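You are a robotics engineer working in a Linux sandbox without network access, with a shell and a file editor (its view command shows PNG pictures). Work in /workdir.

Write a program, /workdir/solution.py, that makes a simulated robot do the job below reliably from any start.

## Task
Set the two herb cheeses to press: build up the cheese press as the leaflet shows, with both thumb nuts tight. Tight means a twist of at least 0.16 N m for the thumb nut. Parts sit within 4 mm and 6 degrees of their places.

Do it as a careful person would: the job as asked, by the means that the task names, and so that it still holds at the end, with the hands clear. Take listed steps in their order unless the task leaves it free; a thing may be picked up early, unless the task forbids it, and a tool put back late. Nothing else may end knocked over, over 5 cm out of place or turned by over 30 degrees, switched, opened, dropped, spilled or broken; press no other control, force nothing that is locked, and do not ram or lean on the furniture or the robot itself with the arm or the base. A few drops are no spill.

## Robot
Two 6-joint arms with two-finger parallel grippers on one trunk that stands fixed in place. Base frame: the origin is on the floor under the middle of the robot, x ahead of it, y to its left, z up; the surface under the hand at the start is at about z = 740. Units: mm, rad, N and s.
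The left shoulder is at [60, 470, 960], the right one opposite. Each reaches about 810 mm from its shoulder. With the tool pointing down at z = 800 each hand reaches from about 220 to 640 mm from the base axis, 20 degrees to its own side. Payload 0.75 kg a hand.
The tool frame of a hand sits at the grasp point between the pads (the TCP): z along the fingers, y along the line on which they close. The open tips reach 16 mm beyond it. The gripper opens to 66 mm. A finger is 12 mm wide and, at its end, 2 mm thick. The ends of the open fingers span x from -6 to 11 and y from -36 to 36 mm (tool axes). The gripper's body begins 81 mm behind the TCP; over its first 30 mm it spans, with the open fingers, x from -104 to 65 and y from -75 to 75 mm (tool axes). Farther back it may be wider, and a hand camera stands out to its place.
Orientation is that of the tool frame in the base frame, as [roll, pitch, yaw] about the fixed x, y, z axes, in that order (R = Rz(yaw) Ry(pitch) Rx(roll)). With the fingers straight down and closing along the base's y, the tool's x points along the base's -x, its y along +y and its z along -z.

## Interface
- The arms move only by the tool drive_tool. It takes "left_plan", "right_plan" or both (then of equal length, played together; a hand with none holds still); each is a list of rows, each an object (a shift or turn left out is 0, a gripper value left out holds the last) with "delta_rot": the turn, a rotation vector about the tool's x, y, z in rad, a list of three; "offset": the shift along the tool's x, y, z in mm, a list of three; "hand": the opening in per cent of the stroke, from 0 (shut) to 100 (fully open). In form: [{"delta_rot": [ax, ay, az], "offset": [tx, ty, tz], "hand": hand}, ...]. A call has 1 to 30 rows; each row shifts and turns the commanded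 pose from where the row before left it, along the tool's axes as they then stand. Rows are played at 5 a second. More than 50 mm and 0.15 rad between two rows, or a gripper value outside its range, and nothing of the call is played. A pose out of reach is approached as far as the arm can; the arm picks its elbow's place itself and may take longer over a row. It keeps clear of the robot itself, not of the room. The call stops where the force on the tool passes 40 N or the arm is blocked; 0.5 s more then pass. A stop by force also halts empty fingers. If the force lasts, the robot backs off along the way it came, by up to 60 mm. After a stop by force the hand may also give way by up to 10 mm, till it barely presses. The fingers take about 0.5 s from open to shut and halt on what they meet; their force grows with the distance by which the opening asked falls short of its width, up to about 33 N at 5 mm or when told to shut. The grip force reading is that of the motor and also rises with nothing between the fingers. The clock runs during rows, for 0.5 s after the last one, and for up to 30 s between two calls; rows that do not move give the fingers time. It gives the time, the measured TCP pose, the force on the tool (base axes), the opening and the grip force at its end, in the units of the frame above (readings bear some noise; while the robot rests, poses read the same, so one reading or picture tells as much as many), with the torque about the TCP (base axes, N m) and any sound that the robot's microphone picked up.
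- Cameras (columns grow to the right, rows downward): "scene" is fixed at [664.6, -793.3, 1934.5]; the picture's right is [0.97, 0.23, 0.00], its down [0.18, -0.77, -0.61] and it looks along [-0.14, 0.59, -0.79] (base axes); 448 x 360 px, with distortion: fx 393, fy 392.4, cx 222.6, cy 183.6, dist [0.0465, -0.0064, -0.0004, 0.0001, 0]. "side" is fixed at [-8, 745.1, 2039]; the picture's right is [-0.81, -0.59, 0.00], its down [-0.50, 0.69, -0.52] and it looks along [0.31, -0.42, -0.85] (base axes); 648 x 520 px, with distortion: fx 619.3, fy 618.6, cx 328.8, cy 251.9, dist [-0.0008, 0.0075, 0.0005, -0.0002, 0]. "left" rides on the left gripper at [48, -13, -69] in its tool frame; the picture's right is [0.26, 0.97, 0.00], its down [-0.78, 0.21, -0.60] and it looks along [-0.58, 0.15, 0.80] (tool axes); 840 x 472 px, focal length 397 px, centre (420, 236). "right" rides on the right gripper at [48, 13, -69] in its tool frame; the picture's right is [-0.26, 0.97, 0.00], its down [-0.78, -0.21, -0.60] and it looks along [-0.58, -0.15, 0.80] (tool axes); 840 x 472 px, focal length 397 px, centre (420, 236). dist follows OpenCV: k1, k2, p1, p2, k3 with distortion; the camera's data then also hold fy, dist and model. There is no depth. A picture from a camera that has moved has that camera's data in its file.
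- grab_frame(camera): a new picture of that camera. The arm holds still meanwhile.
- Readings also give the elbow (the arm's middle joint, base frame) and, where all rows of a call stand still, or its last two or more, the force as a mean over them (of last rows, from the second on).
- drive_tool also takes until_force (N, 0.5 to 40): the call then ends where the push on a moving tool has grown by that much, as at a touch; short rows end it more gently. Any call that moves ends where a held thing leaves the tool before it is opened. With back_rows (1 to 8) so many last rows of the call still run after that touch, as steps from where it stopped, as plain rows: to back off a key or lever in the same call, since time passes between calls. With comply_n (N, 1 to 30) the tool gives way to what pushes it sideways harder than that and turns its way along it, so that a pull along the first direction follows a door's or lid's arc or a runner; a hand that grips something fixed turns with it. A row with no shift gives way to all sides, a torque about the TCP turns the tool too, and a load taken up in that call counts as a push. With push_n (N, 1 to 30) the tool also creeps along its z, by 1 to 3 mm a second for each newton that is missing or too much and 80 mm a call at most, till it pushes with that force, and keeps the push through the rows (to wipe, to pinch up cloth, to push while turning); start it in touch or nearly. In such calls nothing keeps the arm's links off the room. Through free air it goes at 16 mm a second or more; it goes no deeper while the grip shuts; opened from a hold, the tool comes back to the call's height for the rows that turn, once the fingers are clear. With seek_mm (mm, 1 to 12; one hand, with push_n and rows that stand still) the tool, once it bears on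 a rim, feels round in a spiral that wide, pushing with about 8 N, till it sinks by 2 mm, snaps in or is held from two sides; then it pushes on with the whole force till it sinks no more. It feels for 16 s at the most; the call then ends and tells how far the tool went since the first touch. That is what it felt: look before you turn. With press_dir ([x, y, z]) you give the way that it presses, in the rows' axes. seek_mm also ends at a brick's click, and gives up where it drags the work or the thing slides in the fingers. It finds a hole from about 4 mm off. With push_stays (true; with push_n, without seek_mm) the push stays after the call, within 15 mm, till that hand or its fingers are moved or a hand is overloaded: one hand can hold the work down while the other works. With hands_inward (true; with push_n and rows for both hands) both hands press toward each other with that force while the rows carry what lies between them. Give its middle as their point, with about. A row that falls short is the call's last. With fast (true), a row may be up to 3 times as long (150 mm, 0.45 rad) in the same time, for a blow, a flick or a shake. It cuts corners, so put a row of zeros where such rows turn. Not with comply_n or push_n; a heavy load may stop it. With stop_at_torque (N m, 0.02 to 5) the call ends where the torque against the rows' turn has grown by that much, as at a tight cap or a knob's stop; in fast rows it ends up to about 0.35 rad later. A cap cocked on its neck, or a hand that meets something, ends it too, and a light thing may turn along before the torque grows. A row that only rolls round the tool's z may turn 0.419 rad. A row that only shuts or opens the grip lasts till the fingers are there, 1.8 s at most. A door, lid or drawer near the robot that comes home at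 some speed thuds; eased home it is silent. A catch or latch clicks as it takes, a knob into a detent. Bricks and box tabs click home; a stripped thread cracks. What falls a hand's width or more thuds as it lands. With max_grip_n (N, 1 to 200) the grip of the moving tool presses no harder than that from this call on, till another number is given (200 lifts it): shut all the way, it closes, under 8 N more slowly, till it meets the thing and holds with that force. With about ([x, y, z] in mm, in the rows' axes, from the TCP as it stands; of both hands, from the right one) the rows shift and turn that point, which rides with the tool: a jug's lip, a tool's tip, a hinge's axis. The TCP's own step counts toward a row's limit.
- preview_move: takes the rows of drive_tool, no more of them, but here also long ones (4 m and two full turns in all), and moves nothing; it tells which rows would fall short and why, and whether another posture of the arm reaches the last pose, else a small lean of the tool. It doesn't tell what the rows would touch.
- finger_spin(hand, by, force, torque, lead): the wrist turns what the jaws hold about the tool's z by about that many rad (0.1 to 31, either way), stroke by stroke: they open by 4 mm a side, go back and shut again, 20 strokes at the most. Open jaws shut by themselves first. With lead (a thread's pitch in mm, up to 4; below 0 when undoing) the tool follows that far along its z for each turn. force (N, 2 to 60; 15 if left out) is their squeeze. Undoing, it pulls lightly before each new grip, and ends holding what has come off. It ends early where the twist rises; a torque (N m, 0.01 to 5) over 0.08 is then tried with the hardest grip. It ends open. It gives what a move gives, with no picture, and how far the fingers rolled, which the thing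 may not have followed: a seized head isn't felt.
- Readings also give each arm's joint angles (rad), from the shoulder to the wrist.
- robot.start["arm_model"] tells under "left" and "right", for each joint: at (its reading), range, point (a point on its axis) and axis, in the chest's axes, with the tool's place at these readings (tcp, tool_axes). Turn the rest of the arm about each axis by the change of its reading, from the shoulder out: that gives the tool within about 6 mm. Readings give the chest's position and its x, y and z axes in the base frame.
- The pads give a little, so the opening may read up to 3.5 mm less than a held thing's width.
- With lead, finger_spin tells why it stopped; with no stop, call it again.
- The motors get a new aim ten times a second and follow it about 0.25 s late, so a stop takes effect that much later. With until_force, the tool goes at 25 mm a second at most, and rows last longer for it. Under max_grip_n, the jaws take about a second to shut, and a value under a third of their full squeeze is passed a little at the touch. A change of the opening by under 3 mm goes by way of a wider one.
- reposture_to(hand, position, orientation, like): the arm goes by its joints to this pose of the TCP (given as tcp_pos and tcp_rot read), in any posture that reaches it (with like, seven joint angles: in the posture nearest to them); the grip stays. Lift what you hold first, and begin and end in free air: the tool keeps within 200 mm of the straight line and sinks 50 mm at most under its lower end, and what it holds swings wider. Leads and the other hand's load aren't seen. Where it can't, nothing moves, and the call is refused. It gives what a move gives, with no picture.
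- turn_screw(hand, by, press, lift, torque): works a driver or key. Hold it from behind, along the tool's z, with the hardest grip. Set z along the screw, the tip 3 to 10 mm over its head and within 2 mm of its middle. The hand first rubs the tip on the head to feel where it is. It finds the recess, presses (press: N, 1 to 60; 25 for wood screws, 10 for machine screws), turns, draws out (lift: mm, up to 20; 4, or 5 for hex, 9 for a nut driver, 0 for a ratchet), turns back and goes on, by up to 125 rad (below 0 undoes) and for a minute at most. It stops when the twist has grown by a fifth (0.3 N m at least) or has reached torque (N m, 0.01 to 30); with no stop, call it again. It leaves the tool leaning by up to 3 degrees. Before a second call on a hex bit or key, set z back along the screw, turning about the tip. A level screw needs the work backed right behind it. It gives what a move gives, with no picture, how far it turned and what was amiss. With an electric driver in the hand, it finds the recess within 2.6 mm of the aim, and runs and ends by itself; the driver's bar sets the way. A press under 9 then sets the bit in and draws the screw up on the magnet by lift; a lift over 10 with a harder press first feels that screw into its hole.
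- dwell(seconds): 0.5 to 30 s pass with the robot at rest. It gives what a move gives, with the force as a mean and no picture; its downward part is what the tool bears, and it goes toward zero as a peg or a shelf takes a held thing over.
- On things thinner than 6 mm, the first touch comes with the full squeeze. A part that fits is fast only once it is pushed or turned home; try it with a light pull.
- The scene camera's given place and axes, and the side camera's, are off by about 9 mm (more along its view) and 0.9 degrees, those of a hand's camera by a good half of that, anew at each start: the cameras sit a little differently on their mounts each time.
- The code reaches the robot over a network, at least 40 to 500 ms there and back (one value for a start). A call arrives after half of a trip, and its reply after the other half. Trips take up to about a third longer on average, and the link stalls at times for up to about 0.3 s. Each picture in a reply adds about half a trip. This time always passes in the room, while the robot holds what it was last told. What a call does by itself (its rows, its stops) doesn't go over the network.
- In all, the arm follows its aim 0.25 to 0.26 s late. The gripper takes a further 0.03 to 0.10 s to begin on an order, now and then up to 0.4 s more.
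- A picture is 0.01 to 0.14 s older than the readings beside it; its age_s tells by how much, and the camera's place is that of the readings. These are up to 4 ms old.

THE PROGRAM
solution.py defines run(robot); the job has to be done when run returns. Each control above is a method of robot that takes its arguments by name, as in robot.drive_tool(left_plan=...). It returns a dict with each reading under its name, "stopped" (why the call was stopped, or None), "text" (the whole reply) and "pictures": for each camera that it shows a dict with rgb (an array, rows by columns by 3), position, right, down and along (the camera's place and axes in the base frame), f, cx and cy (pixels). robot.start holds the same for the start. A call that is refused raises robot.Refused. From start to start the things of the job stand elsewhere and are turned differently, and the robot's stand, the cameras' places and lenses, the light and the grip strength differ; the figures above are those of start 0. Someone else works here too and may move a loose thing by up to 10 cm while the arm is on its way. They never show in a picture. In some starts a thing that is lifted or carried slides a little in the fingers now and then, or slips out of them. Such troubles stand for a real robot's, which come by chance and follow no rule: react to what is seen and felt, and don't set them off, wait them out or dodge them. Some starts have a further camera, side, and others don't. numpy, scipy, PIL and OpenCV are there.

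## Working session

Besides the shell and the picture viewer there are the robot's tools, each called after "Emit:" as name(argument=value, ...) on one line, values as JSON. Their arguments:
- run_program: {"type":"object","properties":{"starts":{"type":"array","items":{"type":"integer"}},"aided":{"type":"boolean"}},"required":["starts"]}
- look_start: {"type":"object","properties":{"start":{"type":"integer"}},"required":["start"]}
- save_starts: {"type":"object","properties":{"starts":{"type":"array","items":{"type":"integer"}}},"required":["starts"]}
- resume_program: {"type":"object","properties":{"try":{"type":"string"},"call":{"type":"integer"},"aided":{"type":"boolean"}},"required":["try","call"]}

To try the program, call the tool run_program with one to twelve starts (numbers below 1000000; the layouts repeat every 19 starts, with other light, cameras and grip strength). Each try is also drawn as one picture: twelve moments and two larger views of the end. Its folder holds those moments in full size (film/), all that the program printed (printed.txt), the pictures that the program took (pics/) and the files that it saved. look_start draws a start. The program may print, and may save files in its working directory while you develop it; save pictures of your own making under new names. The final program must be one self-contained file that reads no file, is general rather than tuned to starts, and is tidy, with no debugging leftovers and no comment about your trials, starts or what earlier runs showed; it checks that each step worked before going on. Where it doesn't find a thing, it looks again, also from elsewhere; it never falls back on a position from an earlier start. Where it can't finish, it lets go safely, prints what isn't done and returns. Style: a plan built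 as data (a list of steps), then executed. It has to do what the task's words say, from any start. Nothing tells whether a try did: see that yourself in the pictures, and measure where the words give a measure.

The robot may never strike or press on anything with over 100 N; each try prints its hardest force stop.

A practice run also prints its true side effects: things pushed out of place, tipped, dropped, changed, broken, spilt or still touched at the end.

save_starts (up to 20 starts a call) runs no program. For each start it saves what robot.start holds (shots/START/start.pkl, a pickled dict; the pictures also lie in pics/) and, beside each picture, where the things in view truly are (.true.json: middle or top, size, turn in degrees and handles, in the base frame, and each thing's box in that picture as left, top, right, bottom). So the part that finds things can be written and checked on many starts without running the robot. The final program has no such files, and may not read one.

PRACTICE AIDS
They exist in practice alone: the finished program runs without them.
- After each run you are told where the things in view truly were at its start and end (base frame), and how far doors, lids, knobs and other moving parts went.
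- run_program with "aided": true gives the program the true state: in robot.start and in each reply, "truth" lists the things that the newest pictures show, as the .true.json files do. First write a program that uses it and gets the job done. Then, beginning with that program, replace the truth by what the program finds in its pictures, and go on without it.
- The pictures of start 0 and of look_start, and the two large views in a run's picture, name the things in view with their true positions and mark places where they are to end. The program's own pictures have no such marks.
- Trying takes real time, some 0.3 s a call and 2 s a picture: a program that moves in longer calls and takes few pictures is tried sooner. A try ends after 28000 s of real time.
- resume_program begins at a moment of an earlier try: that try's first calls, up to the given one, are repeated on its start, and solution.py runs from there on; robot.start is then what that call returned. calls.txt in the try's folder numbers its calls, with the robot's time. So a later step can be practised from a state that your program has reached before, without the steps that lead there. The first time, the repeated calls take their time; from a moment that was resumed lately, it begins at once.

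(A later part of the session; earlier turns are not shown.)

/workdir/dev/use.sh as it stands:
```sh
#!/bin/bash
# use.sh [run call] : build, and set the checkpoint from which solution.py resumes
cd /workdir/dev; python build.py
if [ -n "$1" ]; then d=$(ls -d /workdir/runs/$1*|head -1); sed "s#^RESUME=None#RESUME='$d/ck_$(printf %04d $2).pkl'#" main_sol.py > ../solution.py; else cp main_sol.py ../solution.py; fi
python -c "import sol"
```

```bash
cd /workdir; cat dev/src/e_planning.py
```

```text
# ---------------------------------------------------------------------------- room to move

CELL, MAP_CORNER, MAP_SHAPE = 2.0, np.array([0.0, -900.0]), (480, 900)
SLAB_HEIGHT = 110  # of the slab that carries the arms, along the near side of the work area
FINGERTIP = np.array([3.0, 0.0, 13.0])  # the point that the fingertips pinch
HAND_PIECES = [corners((-24, 22), (-75, 75), (-81, -111)), corners((20, 65), (-32, 32), (-58, -95)),
               corners((-104, -20), (-24, 24), (-98, -135)), corners((-40, 45), (-50, 50), (-111, -225))]


def skin(points, spacing):
    """Points all over the convex hull of the given ones."""
    faces = []
    for a, b, c in points[ConvexHull(points).simplices]:
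        count = int(max(norm(b - a), norm(c - a), norm(c - b)) / spacing) + 1
        i, j = np.triu_indices(count + 1)
        faces.append(a + np.outer(i, b - a) / count + np.outer(count - j, c - a) / count)
    faces = np.vstack(faces)
    return np.vstack([points, faces[np.unique(np.rint(faces / spacing), axis=0, return_index=True)[1]]])


@functools.lru_cache(None)
def hand_skin(opening):
    return np.vstack([skin(piece, 4) for piece in finger_pieces(opening)] + [skin(piece, 7) for piece in HAND_PIECES])


def forearm_skin(arm, pose):
    """Points on the underside of the forearm when the tool has this pose."""
    elbow, wrist = (at[:3, 3] for at in joint_frames(arm.side, arm.joints_for(pose))[2:4])
    breadth = np.outer(np.linspace(-45, 45, 12), unit(cross(wrist - elbow, UP))) - 45 * UP
    return (np.linspace(elbow, wrist, 36)[:, None] + breadth).reshape(-1, 3)


def cells_of(points):
    cells = np.rint((points[..., :2] - MAP_CORNER) / CELL).astype(np.int32)
    return np.clip(cells, 0, np.subtract(MAP_SHAPE, 1))


def disc(radius):
    return cv2.getStructuringElement(cv2.MORPH_ELLIPSE, (2 * round(radius / CELL) + 1,) * 2)


class Clutter:
    """Where the bare table has been seen, and where something that is no part, such as the leaflet."""
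    SPOTS = corners(*(corner + CELL * np.arange(0, size, 2) for corner, size in zip(MAP_CORNER, MAP_SHAPE)), (TABLE,))

    def __init__(self):
        self.bare, self.foreign = np.zeros((2, len(self.SPOTS)), bool)

    def add(self, world, camera, picture):
        labels, free = world.unexplained(camera, picture, world.things)
        local = apply(inv(camera), self.SPOTS)
        near = np.flatnonzero((local[:, 2] > 30) & (norm(local, axis=1) < 900))
        pixels = pixels_of(local[near])
        self.bare[near] |= lookup(labels, pixels) == LABEL["table"]
        self.foreign[near] |= lookup(free & (labels != LABEL["unseen"]), pixels)
        unknown = np.flatnonzero(self.foreign & ~self.bare)
        for thing in world.things:
            if thing.parent is None and thing.seen():
                spots = unknown[norm(self.SPOTS[unknown] - thing.pose()[:3, 3], axis=1) < thing.prisms[0].radius + 30]
                self.foreign[spots] = thing.prisms[0].distance(apply(inv(thing.pose()), self.SPOTS[spots])) > 15

    def as_map(self, flags):
        return flags.reshape(MAP_SHAPE[0] // 2, -1).repeat(2, 0).repeat(2, 1).astype(np.uint8)

    def heights(self):
        """A small unknown patch counts as a stray part, a large one as the leaflet, which leans back."""
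        unknown = cv2.morphologyEx(self.as_map(self.foreign & ~self.bare), cv2.MORPH_OPEN, disc(8))
        unknown[:cells_of(WORK_AREA[0] + 40)[0]] = unknown[:, self.as_map(self.bare).sum(0) * CELL < 200] = 0
        _, patches, stats, _ = cv2.connectedComponentsWithStats(unknown)
        large = stats[:, cv2.CC_STAT_AREA] * CELL ** 2 > 9000
        slope = np.minimum(20 + 2.6 * CELL * np.cumsum(unknown, 0), 270)
        heights = (unknown * np.where(large[patches], slope, 50)).astype(np.float32)
        heights[:cells_of(WORK_AREA[0] - 10)[0]] = SLAB_HEIGHT
        return heights


class Terrain:
    """The height of everything on the table, grown by several margins."""
    MARGINS = (2, 4, 6, 10, 16, 24)

    def __init__(self, things, heights):
        for thing in things:
            pose = thing.pose()
            for prism in thing.prisms:
                layer, outline = np.zeros_like(heights), apply(pose, prism.vertices)
                cv2.fillConvexPoly(layer, cv2.convexHull(cells_of(outline)[:, ::-1].copy()), outline[:, 2].max() - TABLE)
                if prism.cavity and tilt_of(pose) < 10 * DEG:
                    floor = apply(pose, prism.cavity.rim + UP * prism.cavity.low)
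                    cv2.fillPoly(layer, [cells_of(floor)[:, ::-1].copy()], floor[:, 2].max() - TABLE)
                np.maximum(heights, layer, out=heights)
        self.taken = heights > 0
        self.grown = np.stack([TABLE + cv2.dilate(np.where(self.taken, heights + margin, np.float32(-3)), disc(margin))
                               for margin in self.MARGINS], -1)

    def shortfalls(self, points):
        """For each margin, how far the points would have to rise to keep it."""
        rows, columns = cells_of(points).T
        return (self.grown[rows, columns] - points[:, 2:]).max(0)

    def clearance(self, points):
        return max((margin for margin, lack in zip(self.MARGINS, self.shortfalls(points)) if lack <= 0), default=0)


# ---------------------------------------------------------------------------- choosing grasps and ways

LONGEST_REACH = 600.0  # from the shoulder to the wrist
JOINT_RANGES = np.array([[-2.0, -1.5, 0.3, -2.6, 0.15, -2.95], [2.0, 1.205, 2.8, 2.6, 2.1, 2.95]])
TILTS = np.array([0, 12, -12, 22, -22, 31, -31, 38, -38, 44, -44, 49, -49, 54, -54]) * DEG

# A grip: the pinched point in the part's frame, the heading at which the jaws close across it,
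# the width between the jaws, a cost, and whether it comes from the side, for a part that has fallen over.
Grip = namedtuple("Grip", "point heading width cost lying", defaults=(0, False))


def sidewise(height, width, cost=0):
    return [Grip((0, 0, height), heading, width, cost, True) for heading in (0, np.pi)]


def endwise(raised, length):
    return [Grip((-raised, 0, length / 2), heading, length, 6, True) for heading in (-np.pi / 2, np.pi / 2)]


GRIPS = {
    "tray": [Grip((0, 43.5, 10), heading, 3) for heading in (0, np.pi)]
    + [Grip((83.5, 0, 10), heading, 3, 6) for heading in (-np.pi / 2, np.pi / 2)],
    "grid": [Grip((0, 0, height), heading, width, cost + extra) for height, cost in ((19, 0), (26, 3))
             for heading, width, extra in ((np.pi / 2, 8, 0), (0, 30, 3))],
    "mould": [Grip((0, 0, 39), 0, 60), Grip((0, 0, 48), 0, 60, 3), *sidewise(39, 60), *sidewise(18, 60, 3),
              *endwise(17, 60)],
    "cheese": [Grip((0, 0, 33), 0, 51), Grip((0, 0, 38), 0, 51, 3), *sidewise(32, 51), *endwise(6, 46)],
    "follower": [Grip((0, 0, 23), 0, 26), Grip((0, 0, 31), 0, 26, 3), *sidewise(25, 26), *endwise(6, 40)],
    "bar": [Grip((along, 0, 6), 0, 32, (along / 20) ** 2) for along in range(-100, 101, 20)],
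    "spring": [Grip((0, 0, 14), 0, 17.4), Grip((0, 0, 25), 0, 17.4, 3), *sidewise(20, 17.4), *endwise(0, 36)],
    "washer": [Grip((0, 0, 0), 0, 24)],
    "nut": [Grip((0, 0, 10), 0, 31), *sidewise(11, 31), *endwise(4, 18)],
}
# Turns in degrees by which the hand may come askew to a far or fallen part, which yields as the jaws shut.
SQUARE, SWIVELS = (0, 0, 0), [(0, 0, turn) for turn in (-20, -10, 10, 20)]
SLANTS = {"grid": SWIVELS, "bar": [(roll, 0, turn) for roll in (-16, -9, 9, 16) for turn in (-12, 0, 12)]}

PICK_HOVER = 55.0
STROKE_STEP = 7.5 * DEG
KNOB, PAD = np.array([0, 0, 12.0]), np.array([1.5, 0, 12])  # the points of nut and tool that meet for turning

Way = namedtuple("Way", "arm grip tilt")
# A hold at some pose: the turn that is applied to the symmetric part, and the hand's slant.
Hold = namedtuple("Hold", "cost turn slant")
# A transfer: the tool's pose on the part as it lies, and on the part once that is held; the part's pose at the end.
Transfer = namedtuple("Transfer", "cost arm grip tilt slant approach grasp goal")


def pointing(heading, tilt):
    """The tool's turn with its fingers down, tilted towards the heading; its camera is at the rear."""
    return spin(heading) @ frame(turn=(0, np.pi - tilt, 0))


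@functools.lru_cache(None)
def grasp_of(grip, tilt, slant=SQUARE):
    """The tool's pose in the part's frame, with the fingertips just above the part's underside at least."""
    if grip.lying:
        return frame(grip.point, (0, -np.pi / 2, 0)) @ pointing(grip.heading + slant[2] * DEG, tilt) @ frame(-FINGERTIP)
    grasp = frame(grip.point, np.radians(slant)) @ pointing(grip.heading, tilt) @ frame(-FINGERTIP)
    lowest = apply(grasp, np.vstack(finger_pieces(grip.width)))[:, 2].min()
    return rise(max(0.0, (0.0 if slant[0] else 1.2) - lowest)) @ grasp


def gape(width):
    """The opening with which the fingers come down around a part and leave it."""
    return min(66, round(width) + 12)


def symmetries(kind, pose):
    """The turns that leave a part looking the same; if it lies on its side, those that keep the jaws level."""
    if abs(pose[2, 2]) > 0.7:
        count = KINDS[kind].turns or 48
        return np.array([spin(2 * np.pi * number / count) for number in range(count)])
    flips = [about(KINDS[kind].prisms[0].middle, (0, angle, 0)) for angle in (0, np.pi)[:1 + (kind in REVERSIBLE)]]
    return np.array([spin(bearing(-pose[2])) @ flip @ spin(angle) for flip in flips for angle in (0, np.pi)])


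def roomy_gape(width, pose, terrain):
    """As wide an opening as the things around leave room for; a hand that leans to one jaw keeps it narrow."""
    wider = [min(66, gape(width) + more) for more in (16, 8) if abs(pose[2, 1]) < 0.1]
    return next((opening for opening in wider if terrain.clearance(apply(pose, hand_skin(opening))) >= 6), gape(width))


def within_reach(arm, pose, extra=-2):
    """The pose, drawn in towards the shoulder as far as need be."""
    wrist = arm.wrist(pose)
    excess = norm(wrist[:2]) - np.sqrt(max((LONGEST_REACH + extra) ** 2 - wrist[2] ** 2, 0))
    return frame(-max(excess, 0) * unit(wrist * (1, 1, 0))) @ pose


def strain(arm, poses):
    """How awkward these poses are for the arm; infinite where they are out of its range."""
    joints = arm.joints_for(poses)
    stretch = norm(arm.wrist(poses), axis=-1)
    allowed = ((joints > JOINT_RANGES[0]) & (joints < JOINT_RANGES[1])).all(-1) & (stretch < LONGEST_REACH)
    near_limits = np.maximum([(stretch - 560) / 18, (joints[..., 1] - 1.1) / 0.04, (0.4 - joints[..., 4]) / 0.1], 0)
    return np.where(allowed, (near_limits ** 2).sum(0) + joints ** 2 @ (0, 0, 0, 2, 0, 0.05), np.inf)


def crowding(arm, pose, opening, terrain):
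    """How close the arm comes to things at this pose and on its way down to it; infinite if it touches."""
    points = apply(pose, hand_skin(opening))
    clearance = min(terrain.clearance(points), points[hand_skin(opening)[:, 2] < -30, 2].min() - TABLE - 4)
    if clearance >= 2:
        clearance = min(clearance, 0.6 * terrain.clearance(forearm_skin(arm, pose)))
    for lifted in (rise(height) @ pose for height in (70, 130, 190)):
        if clearance >= 2 and norm(arm.wrist(lifted)) > LONGEST_REACH:
            clearance = min(clearance, terrain.clearance(apply(within_reach(arm, lifted), hand_skin(opening))))
    return 16 / clearance if clearance >= 2 else np.inf


def ways_for(arms, kind, fallen=False):
    return [Way(*way) for way in itertools.product(arms, GRIPS[kind], TILTS) if fallen or not way[1].lying]


def easiest(arm, tools, hover, opening, terrain, costs=0):
    """The cost and the number of the easiest of some tool poses, each reached from above."""
    strains = costs + strain(arm, np.vstack([tools, rise(hover) @ tools])).reshape(2, -1).max(0)
    strains += 0.5 * (np.arccos(np.clip(-tools[:, 2, 2], -1, 1)) / (20 * DEG)) ** 2
    strains[(tools[:, 2, :3] @ np.vstack(HAND_PIECES).T).min(1) + tools[:, 2, 3] < TABLE] = np.inf
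    best = (np.inf, 0)
    for number in np.argsort(strains):
        if strains[number] + 1 >= best[0]:
            break
        best = min(best, (strains[number] + crowding(arm, tools[number], opening, terrain), number))
    return best


def holds(ways, kind, pose, hover, terrain, slants=()):
    """The easiest hold for each way in which a part can be held at this pose."""
    rim = KINDS[kind].prisms[0].rim + 4 * UP
    choices = list(itertools.product(symmetries(kind, pose), [SQUARE] + [
        slant for slant in slants if terrain.clearance(apply(pose @ spin(slant[2] * DEG), rim))]))
    found = {}
    for way in ways:
        tools = np.array([pose @ turn @ grasp_of(way.grip, way.tilt, slant) for turn, slant in choices])
        cost, number = easiest(way.arm, tools, hover, gape(way.grip.width), terrain,
                               norm([slant for _, slant in choices], axis=1) * 0.8)
        if cost < np.inf:
            found[way] = Hold(cost, *choices[number])
    return found


def drawbacks(way):
    """The cost of a way to hold a part: of the grip, and of having the part on the camera's blind side."""
    aside = inv(grasp_of(way.grip, way.tilt))[1, 3] * np.sign(MOUNTS[way.arm.side][1, 3])
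    return way.grip.cost + 5 * (aside > 20)


def transfer_between(starts, ends, goal):
    """The easiest transfer, given the holds at its start and at its end; None if they share no way."""
    transfers = [Transfer(start.cost + ends[way].cost + drawbacks(way), *way, start.slant,
                          start.turn @ grasp_of(way.grip, way.tilt, start.slant), grasp_of(way.grip, way.tilt),
                          goal @ ends[way].turn)
                 for way, start in starts.items() if way in ends]
    return min(transfers, key=lambda transfer: transfer.cost, default=None)


def longest_stroke(arms, pose, terrain):
    """The arm that can turn a nut at this pose the farthest in one go, and the tool's poses on the nut."""
    count, strokes = round(2 * np.pi / STROKE_STEP), []
    for arm, tilt in itertools.product(arms, TILTS):
        grasps = np.array([frame(KNOB) @ pointing(-number * STROKE_STEP, tilt) @ frame(-PAD) for number in range(count)])
        tools = pose @ grasps
        usable = np.isfinite(strain(arm, tools)) & np.isfinite(strain(arm, rise(-12) @ tools))
        usable &= np.r_[abs(np.diff(arm.joints_for(tools), axis=0)).max(1) < 0.5, True]
        for number in np.flatnonzero(usable):
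            usable[number] = crowding(arm, rise(-12) @ tools[number], 50, terrain) < 3
        order = np.roll(np.arange(count), -usable.argmin())
        run = max(np.split(order, np.flatnonzero(~usable[order])), key=len)[1:]
        strokes.append((len(run) * np.cos(tilt) ** 2, len(strokes), arm, grasps[run]))
    return max(strokes)[2:]


def free_places(kind, fallen, terrain, clutter, near):
    """Poses in which a part can stand clear of everything else, the nearest to a point first; after
    these, for a fallen part, the poses in which it can lie."""
    room = cv2.morphologyEx(clutter.as_map(clutter.bare), cv2.MORPH_CLOSE, disc(30)) & ~terrain.taken
    room = cv2.distanceTransform(room, cv2.DIST_L2, 5) * CELL
    spots = corners(np.arange(260, 640, 30), np.arange(-600, 601, 30), (0,))
    for fall in (0, FALLS[kind][0]) if fallen else (0,):
        rest, places = at_rest(kind, fall), []
        footprint = np.vstack([apply(rest, KINDS[kind].prisms[0].vertices) * share for share in (1, 0.5, 0)])
        for spot, heading in itertools.product(spots, range(12 if fall else 6 if KINDS[kind].turns else 1)):
            pose = frame(spot, (0, 0, heading * np.pi / 6))
            space = room[tuple(cells_of(apply(pose, footprint)).T)].min()
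            if space > 14:
                places.append((norm(spot[:2] - near[:2]) - 4 * min(space, 45), len(places), pose @ rest))
        yield from (pose for _, _, pose in sorted(places))


def vantages(arms, spot, distance, terrain, last=None, slope=0.0):
    """Arms and tool poses from which the hand camera sees a spot, each from another side than the last.
    The slope is the wanted angle between the view and the vertical."""
    options = []
    for arm, heading, tilt in itertools.product(arms, np.arange(16) * np.pi / 8, np.radians([-25, -10, 5, 20, 35])):
        camera = pointing(heading, tilt) @ arm.mount
        ray = unit(rays_of(camera, np.array([[CENTRE[0], 125]]))[0])
        pose = frame(spot - distance * ray - camera[:3, 3]) @ pointing(heading, tilt)
        over_slab = (spot + (TABLE + SLAB_HEIGHT - spot[2]) * ray / ray[2])[0] < min(spot[0], WORK_AREA[0, 0] + 20)
        cost = strain(arm, pose) + ((np.arccos(-ray[2]) - slope) / (25 * DEG)) ** 2 + 12 * (over_slab and ray[0] > 0)
        if cost < 12 and terrain.clearance(np.vstack([apply(pose, hand_skin(66)), forearm_skin(arm, pose)])) > 20:
            options.append([cost, arm, pose])
    pose = last and last.pose()
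    while options:
        for option in options if last else ():
            option[0] += 3 * (option[1] is not last) + 8 * max(0, option[2][:3, 1] @ pose[:3, 1])
        _, last, pose = options.pop(int(np.argmin([option[0] for option in options])))
        yield last, pose


def route(arm, goal, terrain, load):
    """Tool poses that lead to the goal: straight up, across as low as is safe, and straight down.
    The load is a set of points that ride with the tool."""
    start, end = arm.joints, arm.joints_for(goal)
    count = 2 + int(max(abs(end - start) / (0.05, 0.06, 0.08, 0.12, 0.1, 0.13)))
    poses = [arm.pose_at(joints) for joints in np.linspace(start, end, count)]
    body = np.vstack([hand_skin(66), hand_skin(20), load])

    def lifted(pose, level):
        return within_reach(arm, rise(level - pose[2, 3]) @ pose)

    levels = np.array([pose[2, 3] for pose in poses])
    for _ in range(3):
        for number, pose in enumerate(lifted(*pair) for pair in zip(poses, levels)):
            points = np.vstack([apply(pose, body), forearm_skin(arm, pose)])
            levels[number] += max(0, terrain.shortfalls(points)[-1] + 12, TABLE + 90 - points[:, 2].min())
        levels = np.minimum(np.maximum.accumulate(levels), np.maximum.accumulate(levels[::-1])[::-1])
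        levels = np.maximum(levels, np.maximum(np.r_[levels[1:], 0], np.r_[0, levels[:-1]]) - 10)

    def leg(pose, level):
        return [lifted(pose, height) for height in np.linspace(pose[2, 3], level, 2 + int(abs(level - pose[2, 3]) / 30))]

    across = [lifted(*pair) for pair in zip(poses, levels)]
    return leg(poses[0], levels[0]) + across[:1] + across + across[-1:] + leg(goal, levels[-1])[:0:-1] + [goal]
```

```bash
cd /workdir/dev; sed -i 's/\btrials\b/candidates/g' src/c_vision.py src/d_world.py; grep -n "candidates" src/*.py | awk '{print length($0)": "$0}' | cut -c1-170; ./use.sh
```

```text
89: src/c_vision.py:270:    candidates = [(ground.mean(0), heading + turn) for turn in turns]
62: src/c_vision.py:276:        for middle, heading in candidates:
128: src/c_vision.py:285:        candidates = [(middle, heading + turn) for turn in ((0, -swing, swing) if len(turns) > 1 else (0,))]
67: src/d_world.py:522:        before, candidates = self.snapshot(), []
82: src/d_world.py:529:            if not candidates and thing.sighting.share < 0.075:
120: src/d_world.py:531:            candidates.append((thing.seen() * thing.sighting.sharp + 0.15 * (not candidates), start))
57: src/d_world.py:532:            if candidates[0][0] > 0.7:
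87: src/d_world.py:534:        self.restore(max(candidates, key=lambda trial: trial[0])[1])
```

Emit:
run_program(starts=[152,153,154,155,156,157,158,159,160,161,162,163], aided=true)

```text
start 152: the program ran to its end; ended at 2829 s after 1407 calls; force stops 0; side effects: none; picture: runs/052_start152/film.png
truly, at the start (base frame, mm): cheese press base middle [462.0, 111.0, 830.0], turned -88.0 degrees; whey tray middle [377.0, 380.0, 751.0], turned 116.0 degrees; draining grid middle [556.0, 411.0, 757.0], turned -84.0 degrees; pressing bar middle [660.0, -122.0, 748.0], turned -93.0 degrees; cheese mould middle [711.0, 325.0, 770.0], turned -90.0 degrees; herb cheese middle [627.0, 200.0, 763.0], turned -71.0 degrees; wooden follower middle [449.0, -313.0, 760.0], turned -93.0 degrees; press spring middle [671.0, -397.0, 758.0], turned -148.0 degrees; brass washer middle [288.0, -54.0, 743.0], turned -68.0 degrees; cheese mould middle [417.0, 582.0, 770.0], turned 97.0 degrees; herb cheese middle [559.0, -118.0, 763.0], turned 107.0 degrees; wooden follower middle [599.0, 77.0, 760.0], turned 92.0 degrees; press spring middle [615.0, -278.0, 758.0], turned 55.0 degrees; brass washer middle [693.0, -294.0, 743.0], turned -138.0 degrees; thumb nut middle [599.0, 10.0, 749.0], turned -102.0 degrees; thumb nut middle [285.0, -253.0, 749.0], turned 118.0 degrees
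truly, at the end (base frame, mm): cheese press base middle [460.0, 112.0, 830.0], turned -89.0 degrees; whey tray middle [460.0, 111.0, 764.0], turned 92.0 degrees; draining grid middle [460.0, 112.0, 774.0], turned -89.0 degrees; pressing bar middle [461.0, 111.0, 860.0], turned -89.0 degrees; cheese mould middle [459.0, 154.0, 792.0], turned -6.0 degrees; herb cheese middle [462.0, 68.0, 789.0], turned -94.0 degrees; wooden follower middle [459.0, 154.0, 832.0], turned -44.0 degrees; press spring middle [460.0, 7.0, 886.0], turned -107.0 degrees; cheese mould middle [461.0, 69.0, 792.0], turned 30.0 degrees; herb cheese middle [458.0, 153.0, 789.0], turned 151.0 degrees; wooden follower middle [461.0, 68.0, 832.0], turned 84.0 degrees; press spring middle [459.0, 216.0, 886.0], turned 114.0 degrees; brass washer middle [458.0, 216.0, 907.0], turned -62.0 degrees; thumb nut middle [462.0, 7.0, 920.0], turned -87.0 degrees; thumb nut middle [458.0, 217.0, 920.0], turned -26.0 degrees; herb curd tub middle [510.0, -770.0, 752.0], turned -80.0 degrees
The first nut is tight: 0.26 N m beyond its free run.
The second nut is tight: 0.27 N m beyond its free run.
The cheeses are set to press.

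start 153: the program ran to its end; ended at 1855 s after 1203 calls; force stops 0; side effects: none; picture: runs/052_start153/film.png
truly, at the start (base frame, mm): cheese press base middle [371.0, 10.0, 830.0], turned -3.0 degrees; whey tray middle [381.0, 242.0, 751.0], turned 147.0 degrees; draining grid middle [556.0, 197.0, 757.0], turned 95.0 degrees; pressing bar middle [604.0, -75.0, 748.0], turned -65.0 degrees; cheese mould middle [427.0, 438.0, 770.0], turned -177.0 degrees; herb cheese middle [328.0, -133.0, 763.0], turned 129.0 degrees; wooden follower middle [606.0, -441.0, 760.0], turned -77.0 degrees; press spring middle [411.0, -497.0, 758.0], turned 25.0 degrees; brass washer middle [568.0, -544.0, 743.0], turned -34.0 degrees; cheese mould middle [634.0, 409.0, 770.0], turned -53.0 degrees; herb cheese middle [622.0, -320.0, 763.0], turned -96.0 degrees; wooden follower middle [726.0, -420.0, 760.0], turned 172.0 degrees; press spring middle [534.0, -300.0, 758.0], turned -108.0 degrees; brass washer middle [356.0, -538.0, 743.0], turned -116.0 degrees; thumb nut middle [370.0, -319.0, 749.0], turned -57.0 degrees; thumb nut middle [545.0, -357.0, 749.0], turned -119.0 degrees
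truly, at the end (base frame, mm): cheese press base middle [371.0, 7.0, 830.0], turned -2.0 degrees; whey tray middle [371.0, 7.0, 764.0], turned -2.0 degrees; draining grid middle [370.0, 7.0, 774.0], turned -2.0 degrees; pressing bar middle [370.0, 7.0, 860.0], turned -2.0 degrees; cheese mould middle [413.0, 6.0, 792.0], turned 144.0 degrees; herb cheese middle [329.0, 9.0, 789.0], turned -136.0 degrees; wooden follower middle [414.0, 6.0, 832.0], turned -30.0 degrees; press spring middle [475.0, 2.0, 886.0], turned -116.0 degrees; brass washer middle [267.0, 10.0, 907.0], turned -28.0 degrees; cheese mould middle [327.0, 9.0, 792.0], turned 180.0 degrees; herb cheese middle [415.0, 5.0, 789.0], turned -54.0 degrees; wooden follower middle [327.0, 8.0, 832.0], turned -118.0 degrees; press spring middle [266.0, 11.0, 886.0], turned -31.0 degrees; brass washer middle [476.0, 2.0, 907.0], turned 114.0 degrees; thumb nut middle [475.0, 3.0, 920.0], turned -179.0 degrees; thumb nut middle [266.0, 10.0, 920.0], turned 109.0 degrees
Setback while trying to fit the second nut: the nut is not where it was
The first nut is tight: 0.24 N m beyond its free run.
The second nut is tight: 0.28 N m beyond its free run.
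The cheeses are set to press.

start 154: the program ran to its end; ended at 2078 s after 1170 calls; force stops 0; side effects: none; picture: runs/052_start154/film.png
truly, at the start (base frame, mm): cheese press base middle [322.0, -69.0, 830.0], turned 2.0 degrees; whey tray middle [378.0, 300.0, 751.0], turned 69.0 degrees; draining grid middle [510.0, 138.0, 757.0], turned -92.0 degrees; pressing bar middle [624.0, -358.0, 748.0], turned 93.0 degrees; cheese mould middle [313.0, 81.0, 770.0], turned 16.0 degrees; herb cheese middle [494.0, -463.0, 763.0], turned -91.0 degrees; wooden follower middle [564.0, -163.0, 760.0], turned 104.0 degrees; press spring middle [304.0, -210.0, 758.0], turned 123.0 degrees; brass washer middle [245.0, -245.0, 743.0], turned -165.0 degrees; cheese mould middle [576.0, 458.0, 770.0], turned -37.0 degrees; herb cheese middle [388.0, -473.0, 763.0], turned -148.0 degrees; wooden follower middle [596.0, 1.0, 760.0], turned 160.0 degrees; press spring middle [627.0, -177.0, 758.0], turned -103.0 degrees; brass washer middle [397.0, -605.0, 743.0], turned -79.0 degrees; thumb nut middle [698.0, -388.0, 749.0], turned 11.0 degrees; thumb nut middle [550.0, -246.0, 749.0], turned 49.0 degrees
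truly, at the end (base frame, mm): cheese press base middle [322.0, -70.0, 830.0], turned 2.0 degrees; whey tray middle [322.0, -70.0, 764.0], turned 3.0 degrees; draining grid middle [322.0, -68.0, 774.0], turned -177.0 degrees; pressing bar middle [322.0, -70.0, 860.0], turned -178.0 degrees; cheese mould middle [280.0, -70.0, 792.0], turned 159.0 degrees; herb cheese middle [365.0, -68.0, 789.0], turned -63.0 degrees; wooden follower middle [279.0, -70.0, 832.0], turned 167.0 degrees; press spring middle [218.0, -75.0, 886.0], turned 140.0 degrees; brass washer middle [426.0, -66.0, 907.0], turned 90.0 degrees; cheese mould middle [365.0, -67.0, 792.0], turned -67.0 degrees; herb cheese middle [280.0, -69.0, 789.0], turned -88.0 degrees; wooden follower middle [365.0, -68.0, 832.0], turned 120.0 degrees; press spring middle [426.0, -67.0, 886.0], turned -83.0 degrees; brass washer middle [217.0, -74.0, 907.0], turned 8.0 degrees; thumb nut middle [426.0, -66.0, 920.0], turned 47.0 degrees; thumb nut middle [217.0, -74.0, 920.0], turned 97.0 degrees
The first nut is tight: 0.27 N m beyond its free run.
The second nut is tight: 0.24 N m beyond its free run.
The cheeses are set to press.

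start 155: the program ran to its end; ended at 2118 s after 1331 calls; force stops 0; side effects: none; picture: runs/052_start155/film.png
truly, at the start (base frame, mm): cheese press base middle [437.0, -115.0, 830.0], turned -163.0 degrees; whey tray middle [383.0, 125.0, 751.0], turned -95.0 degrees; draining grid middle [588.0, 87.0, 757.0], turned 75.0 degrees; pressing bar middle [280.0, -536.0, 748.0], turned -70.0 degrees; cheese mould middle [383.0, 353.0, 770.0], turned 54.0 degrees; herb cheese middle [425.0, -316.0, 771.0], turned 3.0 degrees; wooden follower middle [558.0, -367.0, 760.0], turned -88.0 degrees; press spring middle [725.0, -494.0, 758.0], turned -110.0 degrees; brass washer middle [647.0, -613.0, 743.0], turned 160.0 degrees; cheese mould middle [583.0, 311.0, 770.0], turned 114.0 degrees; herb cheese middle [516.0, -501.0, 763.0], turned 5.0 degrees; wooden follower middle [542.0, -674.0, 760.0], turned -49.0 degrees; press spring middle [603.0, -576.0, 758.0], turned -127.0 degrees; brass washer middle [636.0, -261.0, 743.0], turned 41.0 degrees; thumb nut middle [383.0, -561.0, 749.0], turned -34.0 degrees; thumb nut middle [282.0, -265.0, 749.0], turned -29.0 degrees
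truly, at the end (base frame, mm): cheese press base middle [437.0, -115.0, 830.0], turned -163.0 degrees; whey tray middle [436.0, -115.0, 764.0], turned -163.0 degrees; draining grid middle [436.0, -116.0, 774.0], turned 17.0 degrees; pressing bar middle [436.0, -114.0, 860.0], turned -163.0 degrees; cheese mould middle [396.0, -127.0, 792.0], turned 179.0 degrees; herb cheese middle [397.0, -126.0, 789.0], turned 41.0 degrees; wooden follower middle [396.0, -127.0, 832.0], turned -35.0 degrees; press spring middle [537.0, -85.0, 886.0], turned -66.0 degrees; brass washer middle [336.0, -146.0, 907.0], turned -23.0 degrees; cheese mould middle [478.0, -102.0, 792.0], turned -21.0 degrees; herb cheese middle [476.0, -102.0, 789.0], turned -81.0 degrees; wooden follower middle [478.0, -102.0, 832.0], turned 14.0 degrees; press spring middle [337.0, -145.0, 886.0], turned -70.0 degrees; brass washer middle [537.0, -83.0, 907.0], turned 50.0 degrees; thumb nut middle [537.0, -84.0, 920.0], turned -118.0 degrees; thumb nut middle [336.0, -146.0, 920.0], turned -13.0 degrees
Setback while trying to fit the grid: the left arm stopped short (stopped in row 16 (left hand): the held thing left the tool; the commanded pose is now the measured one)
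Setback while trying to fit the second cheese: the right arm stopped short (stopped in row 11 (right hand): the held thing left the tool; the commanded pose is now the measured one)
Setback while trying to fit the second cheese: the right arm stopped short (stopped in row 13 (right hand): the held thing left the tool; the commanded pose is now the measured one)
Setback while trying to fit the first washer: the right arm stopped short (stopped in row 10 (right hand): the held thing left the tool; the commanded pose is now the measured one)
The first nut is tight: 0.26 N m beyond its free run.
The second nut is tight: 0.27 N m beyond its free run.
The cheeses are set to press.

start 156: the program ran to its end; ended at 1837 s after 1185 calls; force stops 0; side effects: none; picture: runs/052_start156/film.png
truly, at the start (base frame, mm): cheese press base middle [461.0, -50.0, 830.0], turned 42.0 degrees; whey tray middle [401.0, 191.0, 751.0], turned 178.0 degrees; draining grid middle [587.0, 190.0, 757.0], turned -105.0 degrees; pressing bar middle [641.0, -417.0, 748.0], turned 91.0 degrees; cheese mould middle [529.0, 483.0, 770.0], turned -165.0 degrees; herb cheese middle [340.0, -380.0, 763.0], turned 57.0 degrees; wooden follower middle [545.0, -235.0, 760.0], turned -83.0 degrees; press spring middle [657.0, -49.0, 758.0], turned -71.0 degrees; brass washer middle [266.0, -438.0, 743.0], turned 133.0 degrees; cheese mould middle [302.0, 299.0, 770.0], turned -37.0 degrees; herb cheese middle [479.0, -425.0, 763.0], turned -29.0 degrees; wooden follower middle [566.0, -313.0, 760.0], turned 93.0 degrees; press spring middle [697.0, -314.0, 758.0], turned -77.0 degrees; brass washer middle [580.0, -397.0, 743.0], turned 34.0 degrees; thumb nut middle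 [656.0, -118.0, 749.0], turned -20.0 degrees; thumb nut middle [311.0, -216.0, 749.0], turned 123.0 degrees
truly, at the end (base frame, mm): cheese press base middle [462.0, -50.0, 830.0], turned 41.0 degrees; whey tray middle [462.0, -51.0, 764.0], turned -139.0 degrees; draining grid middle [463.0, -51.0, 774.0], turned -139.0 degrees; pressing bar middle [461.0, -50.0, 860.0], turned 42.0 degrees; cheese mould middle [494.0, -22.0, 792.0], turned 17.0 degrees; herb cheese middle [430.0, -77.0, 789.0], turned 120.0 degrees; wooden follower middle [494.0, -22.0, 832.0], turned -65.0 degrees; press spring middle [540.0, 19.0, 886.0], turned -67.0 degrees; brass washer middle [540.0, 19.0, 907.0], turned -31.0 degrees; cheese mould middle [431.0, -78.0, 792.0], turned 105.0 degrees; herb cheese middle [493.0, -23.0, 789.0], turned 151.0 degrees; wooden follower middle [430.0, -78.0, 832.0], turned 156.0 degrees; press spring middle [382.0, -119.0, 886.0], turned -51.0 degrees; brass washer middle [384.0, -120.0, 907.0], turned 69.0 degrees; thumb nut middle [541.0, 20.0, 920.0], turned -4.0 degrees; thumb nut middle [383.0, -119.0, 920.0], turned 158.0 degrees
The first nut is tight: 0.25 N m beyond its free run.
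The second nut is tight: 0.25 N m beyond its free run.
The cheeses are set to press.

start 157: the program ran to its end; ended at 2067 s after 1263 calls; force stops 0; side effects: none; picture: runs/052_start157/film.png
truly, at the start (base frame, mm): cheese press base middle [377.0, 59.0, 830.0], turned -45.0 degrees; whey tray middle [516.0, 301.0, 751.0], turned 15.0 degrees; draining grid middle [646.0, 56.0, 757.0], turned 109.0 degrees; pressing bar middle [719.0, -275.0, 748.0], turned -39.0 degrees; cheese mould middle [501.0, 442.0, 770.0], turned -166.0 degrees; herb cheese middle [540.0, -120.0, 763.0], turned 177.0 degrees; wooden follower middle [327.0, -137.0, 760.0], turned 5.0 degrees; press spring middle [616.0, -92.0, 758.0], turned -68.0 degrees; brass washer middle [230.0, -247.0, 743.0], turned 23.0 degrees; cheese mould middle [725.0, 396.0, 770.0], turned 9.0 degrees; herb cheese middle [282.0, -313.0, 763.0], turned 119.0 degrees; wooden follower middle [703.0, -427.0, 760.0], turned 50.0 degrees; press spring middle [523.0, -187.0, 758.0], turned 17.0 degrees; brass washer middle [524.0, -232.0, 743.0], turned 117.0 degrees; thumb nut middle [470.0, -316.0, 749.0], turned 5.0 degrees; thumb nut middle [624.0, -406.0, 749.0], turned -167.0 degrees
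truly, at the end (base frame, mm): cheese press base middle [376.0, 57.0, 830.0], turned -45.0 degrees; whey tray middle [377.0, 57.0, 764.0], turned -45.0 degrees; draining grid middle [377.0, 56.0, 774.0], turned -46.0 degrees; pressing bar middle [377.0, 56.0, 860.0], turned 135.0 degrees; cheese mould middle [407.0, 26.0, 792.0], turned 122.0 degrees; herb cheese middle [407.0, 25.0, 789.0], turned 167.0 degrees; wooden follower middle [407.0, 27.0, 832.0], turned 172.0 degrees; press spring middle [302.0, 133.0, 886.0], turned -36.0 degrees; brass washer middle [303.0, 132.0, 907.0], turned -120.0 degrees; cheese mould middle [347.0, 87.0, 792.0], turned 173.0 degrees; herb cheese middle [348.0, 87.0, 789.0], turned -16.0 degrees; wooden follower middle [347.0, 87.0, 832.0], turned 104.0 degrees; press spring middle [449.0, -18.0, 886.0], turned 35.0 degrees; brass washer middle [449.0, -18.0, 907.0], turned 163.0 degrees; thumb nut middle [302.0, 132.0, 920.0], turned -72.0 degrees; thumb nut middle [450.0, -18.0, 920.0], turned -113.0 degrees
The first nut is tight: 0.25 N m beyond its free run.
The second nut is tight: 0.28 N m beyond its free run.
The cheeses are set to press.

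start 158: the program ran to its end; ended at 2037 s after 1285 calls; force stops 0; side effects: none; picture: runs/052_start158/film.png
truly, at the start (base frame, mm): cheese press base middle [449.0, -55.0, 830.0], turned -98.0 degrees; whey tray middle [356.0, 207.0, 751.0], turned 59.0 degrees; draining grid middle [516.0, 201.0, 757.0], turned -97.0 degrees; pressing bar middle [560.0, -499.0, 748.0], turned 91.0 degrees; cheese mould middle [433.0, 395.0, 770.0], turned 37.0 degrees; herb cheese middle [453.0, -337.0, 771.0], turned -39.0 degrees; wooden follower middle [608.0, -43.0, 760.0], turned -47.0 degrees; press spring middle [426.0, -499.0, 758.0], turned -121.0 degrees; brass washer middle [473.0, -541.0, 743.0], turned 31.0 degrees; cheese mould middle [674.0, 401.0, 770.0], turned -16.0 degrees; herb cheese middle [410.0, -578.0, 763.0], turned 1.0 degrees; wooden follower middle [469.0, -437.0, 760.0], turned 76.0 degrees; press spring middle [355.0, -403.0, 758.0], turned 72.0 degrees; brass washer middle [762.0, -491.0, 743.0], turned 1.0 degrees; thumb nut middle [592.0, -177.0, 749.0], turned -96.0 degrees; thumb nut middle [663.0, -252.0, 749.0], turned -180.0 degrees
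truly, at the end (base frame, mm): cheese press base middle [448.0, -55.0, 830.0], turned -98.0 degrees; whey tray middle [449.0, -54.0, 764.0], turned -97.0 degrees; draining grid middle [449.0, -54.0, 774.0], turned -97.0 degrees; pressing bar middle [448.0, -54.0, 860.0], turned -98.0 degrees; cheese mould middle [455.0, -12.0, 792.0], turned -142.0 degrees; herb cheese middle [444.0, -98.0, 789.0], turned 73.0 degrees; wooden follower middle [454.0, -11.0, 832.0], turned -74.0 degrees; press spring middle [462.0, 49.0, 886.0], turned 105.0 degrees; brass washer middle [434.0, -158.0, 907.0], turned 83.0 degrees; cheese mould middle [443.0, -98.0, 792.0], turned -66.0 degrees; herb cheese middle [454.0, -13.0, 789.0], turned -142.0 degrees; wooden follower middle [443.0, -99.0, 832.0], turned 114.0 degrees; press spring middle [433.0, -159.0, 886.0], turned 99.0 degrees; brass washer middle [462.0, 50.0, 907.0], turned 35.0 degrees; thumb nut middle [434.0, -159.0, 920.0], turned -84.0 degrees; thumb nut middle [462.0, 49.0, 920.0], turned -135.0 degrees
Setback while trying to fit the first follower: the follower sits askew
Setback while trying to fit the second washer: the washer is not where it was
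The first nut is tight: 0.24 N m beyond its free run.
The second nut is tight: 0.26 N m beyond its free run.
The cheeses are set to press.

start 159: the program ran to its end; ended at 2349 s after 1359 calls; force stops 0; side effects: none; picture: runs/052_start159/film.png
truly, at the start (base frame, mm): cheese press base middle [516.0, -60.0, 830.0], turned -86.0 degrees; whey tray middle [361.0, 275.0, 751.0], turned 166.0 degrees; draining grid middle [536.0, 234.0, 757.0], turned -104.0 degrees; pressing bar middle [624.0, -285.0, 748.0], turned -87.0 degrees; cheese mould middle [658.0, 197.0, 770.0], turned -160.0 degrees; herb cheese middle [431.0, -323.0, 771.0], turned 112.0 degrees; wooden follower middle [767.0, -441.0, 760.0], turned 108.0 degrees; press spring middle [413.0, -427.0, 758.0], turned -179.0 degrees; brass washer middle [564.0, -541.0, 743.0], turned 69.0 degrees; cheese mould middle [547.0, 433.0, 770.0], turned 47.0 degrees; herb cheese middle [376.0, -60.0, 763.0], turned -13.0 degrees; wooden follower middle [447.0, -508.0, 760.0], turned -8.0 degrees; press spring middle [705.0, -322.0, 758.0], turned -50.0 degrees; brass washer middle [563.0, -411.0, 743.0], turned 132.0 degrees; thumb nut middle [527.0, -303.0, 749.0], turned 67.0 degrees; thumb nut middle [344.0, -496.0, 749.0], turned -36.0 degrees
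truly, at the end (base frame, mm): cheese press base middle [516.0, -58.0, 830.0], turned -85.0 degrees; whey tray middle [517.0, -59.0, 764.0], turned 95.0 degrees; draining grid middle [516.0, -57.0, 774.0], turned 95.0 degrees; pressing bar middle [517.0, -57.0, 860.0], turned -85.0 degrees; cheese mould middle [512.0, -15.0, 792.0], turned -142.0 degrees; herb cheese middle [519.0, -101.0, 789.0], turned 3.0 degrees; wooden follower middle [513.0, -16.0, 832.0], turned 154.0 degrees; press spring middle [523.0, -163.0, 886.0], turned -176.0 degrees; brass washer middle [508.0, 47.0, 907.0], turned 26.0 degrees; cheese mould middle [519.0, -101.0, 792.0], turned -111.0 degrees; herb cheese middle [513.0, -16.0, 789.0], turned -31.0 degrees; wooden follower middle [518.0, -101.0, 832.0], turned -26.0 degrees; press spring middle [507.0, 48.0, 886.0], turned -26.0 degrees; brass washer middle [524.0, -162.0, 907.0], turned 164.0 degrees; thumb nut middle [525.0, -163.0, 920.0], turned 106.0 degrees; thumb nut middle [507.0, 47.0, 920.0], turned -126.0 degrees
Setback while trying to fit the tray: the tray is not where it was
Setback while trying to fit the first mould: the mould is not where it was
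The first nut is tight: 0.26 N m beyond its free run.
The second nut is tight: 0.23 N m beyond its free run.
The cheeses are set to press.

start 160: the program ran to its end; ended at 1859 s after 1091 calls; force stops 0; side effects: none; picture: runs/052_start160/film.png
truly, at the start (base frame, mm): cheese press base middle [373.0, -13.0, 830.0], turned 47.0 degrees; whey tray middle [359.0, 313.0, 751.0], turned 4.0 degrees; draining grid middle [600.0, 244.0, 757.0], turned 16.0 degrees; pressing bar middle [671.0, -429.0, 748.0], turned -173.0 degrees; cheese mould middle [373.0, 441.0, 770.0], turned -70.0 degrees; herb cheese middle [492.0, -454.0, 763.0], turned -14.0 degrees; wooden follower middle [557.0, -176.0, 760.0], turned -84.0 degrees; press spring middle [534.0, -237.0, 758.0], turned 129.0 degrees; brass washer middle [535.0, -561.0, 743.0], turned 26.0 degrees; cheese mould middle [607.0, 397.0, 770.0], turned -58.0 degrees; herb cheese middle [605.0, -537.0, 763.0], turned 178.0 degrees; wooden follower middle [613.0, -76.0, 760.0], turned -156.0 degrees; press spring middle [574.0, -343.0, 758.0], turned 113.0 degrees; brass washer middle [348.0, -349.0, 743.0], turned -177.0 degrees; thumb nut middle [297.0, -468.0, 749.0], turned 162.0 degrees; thumb nut middle [608.0, -255.0, 749.0], turned 62.0 degrees
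truly, at the end (base frame, mm): cheese press base middle [372.0, -13.0, 830.0], turned 48.0 degrees; whey tray middle [372.0, -14.0, 764.0], turned -132.0 degrees; draining grid middle [372.0, -13.0, 774.0], turned 47.0 degrees; pressing bar middle [373.0, -12.0, 860.0], turned -133.0 degrees; cheese mould middle [401.0, 18.0, 792.0], turned -67.0 degrees; herb cheese middle [343.0, -45.0, 789.0], turned 79.0 degrees; wooden follower middle [344.0, -46.0, 832.0], turned 16.0 degrees; press spring middle [443.0, 64.0, 886.0], turned 63.0 degrees; brass washer middle [302.0, -90.0, 907.0], turned 101.0 degrees; cheese mould middle [344.0, -45.0, 792.0], turned -143.0 degrees; herb cheese middle [401.0, 16.0, 789.0], turned -115.0 degrees; wooden follower middle [401.0, 19.0, 832.0], turned -136.0 degrees; press spring middle [302.0, -90.0, 886.0], turned 159.0 degrees; brass washer middle [443.0, 64.0, 907.0], turned 32.0 degrees; thumb nut middle [301.0, -90.0, 920.0], turned -127.0 degrees; thumb nut middle [443.0, 65.0, 920.0], turned 80.0 degrees
Setback while trying to fit the grid: the grid is not where it was
The first nut is tight: 0.27 N m beyond its free run.
The second nut is tight: 0.25 N m beyond its free run.
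The cheeses are set to press.

start 161: the program ran to its end; ended at 2190 s after 1132 calls; force stops 0; side effects: none; picture: runs/052_start161/film.png
truly, at the start (base frame, mm): cheese press base middle [383.0, -60.0, 830.0], turned 8.0 degrees; whey tray middle [347.0, 130.0, 751.0], turned 47.0 degrees; draining grid middle [650.0, 312.0, 757.0], turned -84.0 degrees; pressing bar middle [634.0, -321.0, 748.0], turned -90.0 degrees; cheese mould middle [602.0, 132.0, 770.0], turned 103.0 degrees; herb cheese middle [631.0, 18.0, 763.0], turned -77.0 degrees; wooden follower middle [314.0, -356.0, 760.0], turned -93.0 degrees; press spring middle [534.0, -342.0, 758.0], turned -88.0 degrees; brass washer middle [578.0, -373.0, 743.0], turned 90.0 degrees; cheese mould middle [400.0, 411.0, 770.0], turned -82.0 degrees; herb cheese middle [537.0, -244.0, 763.0], turned 106.0 degrees; wooden follower middle [704.0, -484.0, 760.0], turned 61.0 degrees; press spring middle [371.0, -382.0, 758.0], turned -114.0 degrees; brass washer middle [705.0, -347.0, 743.0], turned 55.0 degrees; thumb nut middle [541.0, -466.0, 749.0], turned -86.0 degrees; thumb nut middle [457.0, -495.0, 749.0], turned -62.0 degrees
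truly, at the end (base frame, mm): cheese press base middle [383.0, -62.0, 830.0], turned 7.0 degrees; whey tray middle [384.0, -62.0, 764.0], turned 7.0 degrees; draining grid middle [383.0, -62.0, 774.0], turned -173.0 degrees; pressing bar middle [383.0, -62.0, 860.0], turned -173.0 degrees; cheese mould middle [340.0, -68.0, 792.0], turned 23.0 degrees; herb cheese middle [427.0, -55.0, 789.0], turned -111.0 degrees; wooden follower middle [340.0, -68.0, 832.0], turned -70.0 degrees; press spring middle [487.0, -50.0, 886.0], turned -63.0 degrees; brass washer middle [279.0, -75.0, 907.0], turned 135.0 degrees; cheese mould middle [426.0, -57.0, 792.0], turned 47.0 degrees; herb cheese middle [339.0, -68.0, 789.0], turned 130.0 degrees; wooden follower middle [426.0, -57.0, 832.0], turned 108.0 degrees; press spring middle [279.0, -76.0, 886.0], turned -85.0 degrees; brass washer middle [487.0, -50.0, 907.0], turned 90.0 degrees; thumb nut middle [487.0, -49.0, 920.0], turned -47.0 degrees; thumb nut middle [279.0, -75.0, 920.0], turned 7.0 degrees
The first nut is tight: 0.24 N m beyond its free run.
The second nut is tight: 0.26 N m beyond its free run.
The cheeses are set to press.

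start 162: the program ran to its end; ended at 1821 s after 1211 calls; force stops 0; side effects: none; picture: runs/052_start162/film.png
truly, at the start (base frame, mm): cheese press base middle [363.0, -53.0, 830.0], turned 179.0 degrees; whey tray middle [506.0, 149.0, 751.0], turned -90.0 degrees; draining grid middle [654.0, 50.0, 757.0], turned -58.0 degrees; pressing bar middle [622.0, -462.0, 748.0], turned -89.0 degrees; cheese mould middle [377.0, 174.0, 770.0], turned 108.0 degrees; herb cheese middle [715.0, -128.0, 763.0], turned -147.0 degrees; wooden follower middle [658.0, -254.0, 760.0], turned -77.0 degrees; press spring middle [719.0, -291.0, 758.0], turned 10.0 degrees; brass washer middle [436.0, -542.0, 743.0], turned -25.0 degrees; cheese mould middle [678.0, 389.0, 770.0], turned -37.0 degrees; herb cheese middle [462.0, -188.0, 763.0], turned -106.0 degrees; wooden follower middle [615.0, -125.0, 760.0], turned 75.0 degrees; press spring middle [429.0, -592.0, 758.0], turned 2.0 degrees; brass washer middle [533.0, -469.0, 743.0], turned -82.0 degrees; thumb nut middle [651.0, -645.0, 749.0], turned 71.0 degrees; thumb nut middle [307.0, -249.0, 749.0], turned 48.0 degrees
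truly, at the end (base frame, mm): cheese press base middle [362.0, -55.0, 830.0], turned 179.0 degrees; whey tray middle [362.0, -56.0, 764.0], turned -1.0 degrees; draining grid middle [361.0, -55.0, 774.0], turned -1.0 degrees; pressing bar middle [362.0, -56.0, 860.0], turned 179.0 degrees; cheese mould middle [319.0, -54.0, 792.0], turned 12.0 degrees; herb cheese middle [320.0, -53.0, 789.0], turned -17.0 degrees; wooden follower middle [405.0, -55.0, 832.0], turned -50.0 degrees; press spring middle [256.0, -53.0, 886.0], turned 66.0 degrees; brass washer middle [467.0, -58.0, 907.0], turned -106.0 degrees; cheese mould middle [405.0, -56.0, 792.0], turned -49.0 degrees; herb cheese middle [405.0, -57.0, 789.0], turned -93.0 degrees; wooden follower middle [320.0, -54.0, 832.0], turned 113.0 degrees; press spring middle [466.0, -58.0, 886.0], turned -78.0 degrees; brass washer middle [257.0, -54.0, 907.0], turned -45.0 degrees; thumb nut middle [467.0, -57.0, 920.0], turned 139.0 degrees; thumb nut middle [257.0, -53.0, 920.0], turned 76.0 degrees
Setback while trying to fit the second washer: the right arm stopped short (stopped in row 9 (right hand): the held thing left the tool; the commanded pose is now the measured one)
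The first nut is tight: 0.27 N m beyond its free run.
The second nut is tight: 0.26 N m beyond its free run.
The cheeses are set to press.

start 163: the program ran to its end; ended at 1751 s after 1161 calls; force stops 0; side effects: none; picture: runs/052_start163/film.png
truly, at the start (base frame, mm): cheese press base middle [356.0, -46.0, 830.0], turned -87.0 degrees; whey tray middle [404.0, 235.0, 751.0], turned -96.0 degrees; draining grid middle [583.0, 191.0, 757.0], turned 3.0 degrees; pressing bar middle [655.0, -302.0, 748.0], turned 91.0 degrees; cheese mould middle [585.0, 357.0, 770.0], turned 177.0 degrees; herb cheese middle [658.0, -98.0, 763.0], turned 74.0 degrees; wooden follower middle [487.0, 16.0, 760.0], turned 140.0 degrees; press spring middle [348.0, -323.0, 758.0], turned 91.0 degrees; brass washer middle [279.0, -378.0, 743.0], turned -150.0 degrees; cheese mould middle [462.0, 439.0, 770.0], turned 60.0 degrees; herb cheese middle [550.0, -272.0, 763.0], turned 175.0 degrees; wooden follower middle [532.0, -544.0, 760.0], turned -180.0 degrees; press spring middle [471.0, -154.0, 758.0], turned 37.0 degrees; brass washer middle [549.0, -463.0, 743.0], turned -7.0 degrees; thumb nut middle [532.0, -102.0, 749.0], turned -152.0 degrees; thumb nut middle [530.0, -396.0, 749.0], turned 90.0 degrees
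truly, at the end (base frame, mm): cheese press base middle [355.0, -46.0, 830.0], turned -87.0 degrees; whey tray middle [356.0, -45.0, 764.0], turned -86.0 degrees; draining grid middle [355.0, -46.0, 774.0], turned 93.0 degrees; pressing bar middle [356.0, -47.0, 860.0], turned 93.0 degrees; cheese mould middle [357.0, -89.0, 792.0], turned 128.0 degrees; herb cheese middle [354.0, -5.0, 789.0], turned 51.0 degrees; wooden follower middle [352.0, -5.0, 832.0], turned 142.0 degrees; press spring middle [349.0, 59.0, 886.0], turned -102.0 degrees; brass washer middle [350.0, 60.0, 907.0], turned 37.0 degrees; cheese mould middle [353.0, -4.0, 792.0], turned 121.0 degrees; herb cheese middle [357.0, -89.0, 789.0], turned -75.0 degrees; wooden follower middle [358.0, -88.0, 832.0], turned -122.0 degrees; press spring middle [362.0, -150.0, 886.0], turned 49.0 degrees; brass washer middle [362.0, -150.0, 907.0], turned 40.0 degrees; thumb nut middle [349.0, 59.0, 920.0], turned -137.0 degrees; thumb nut middle [361.0, -151.0, 920.0], turned 128.0 degrees
The first nut is tight: 0.25 N m beyond its free run.
The second nut is tight: 0.28 N m beyond its free run.
The cheeses are set to press.
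```

```bash
cd /workdir; cp dev/solution_050.py solution.py
```

```text
(no output)
```

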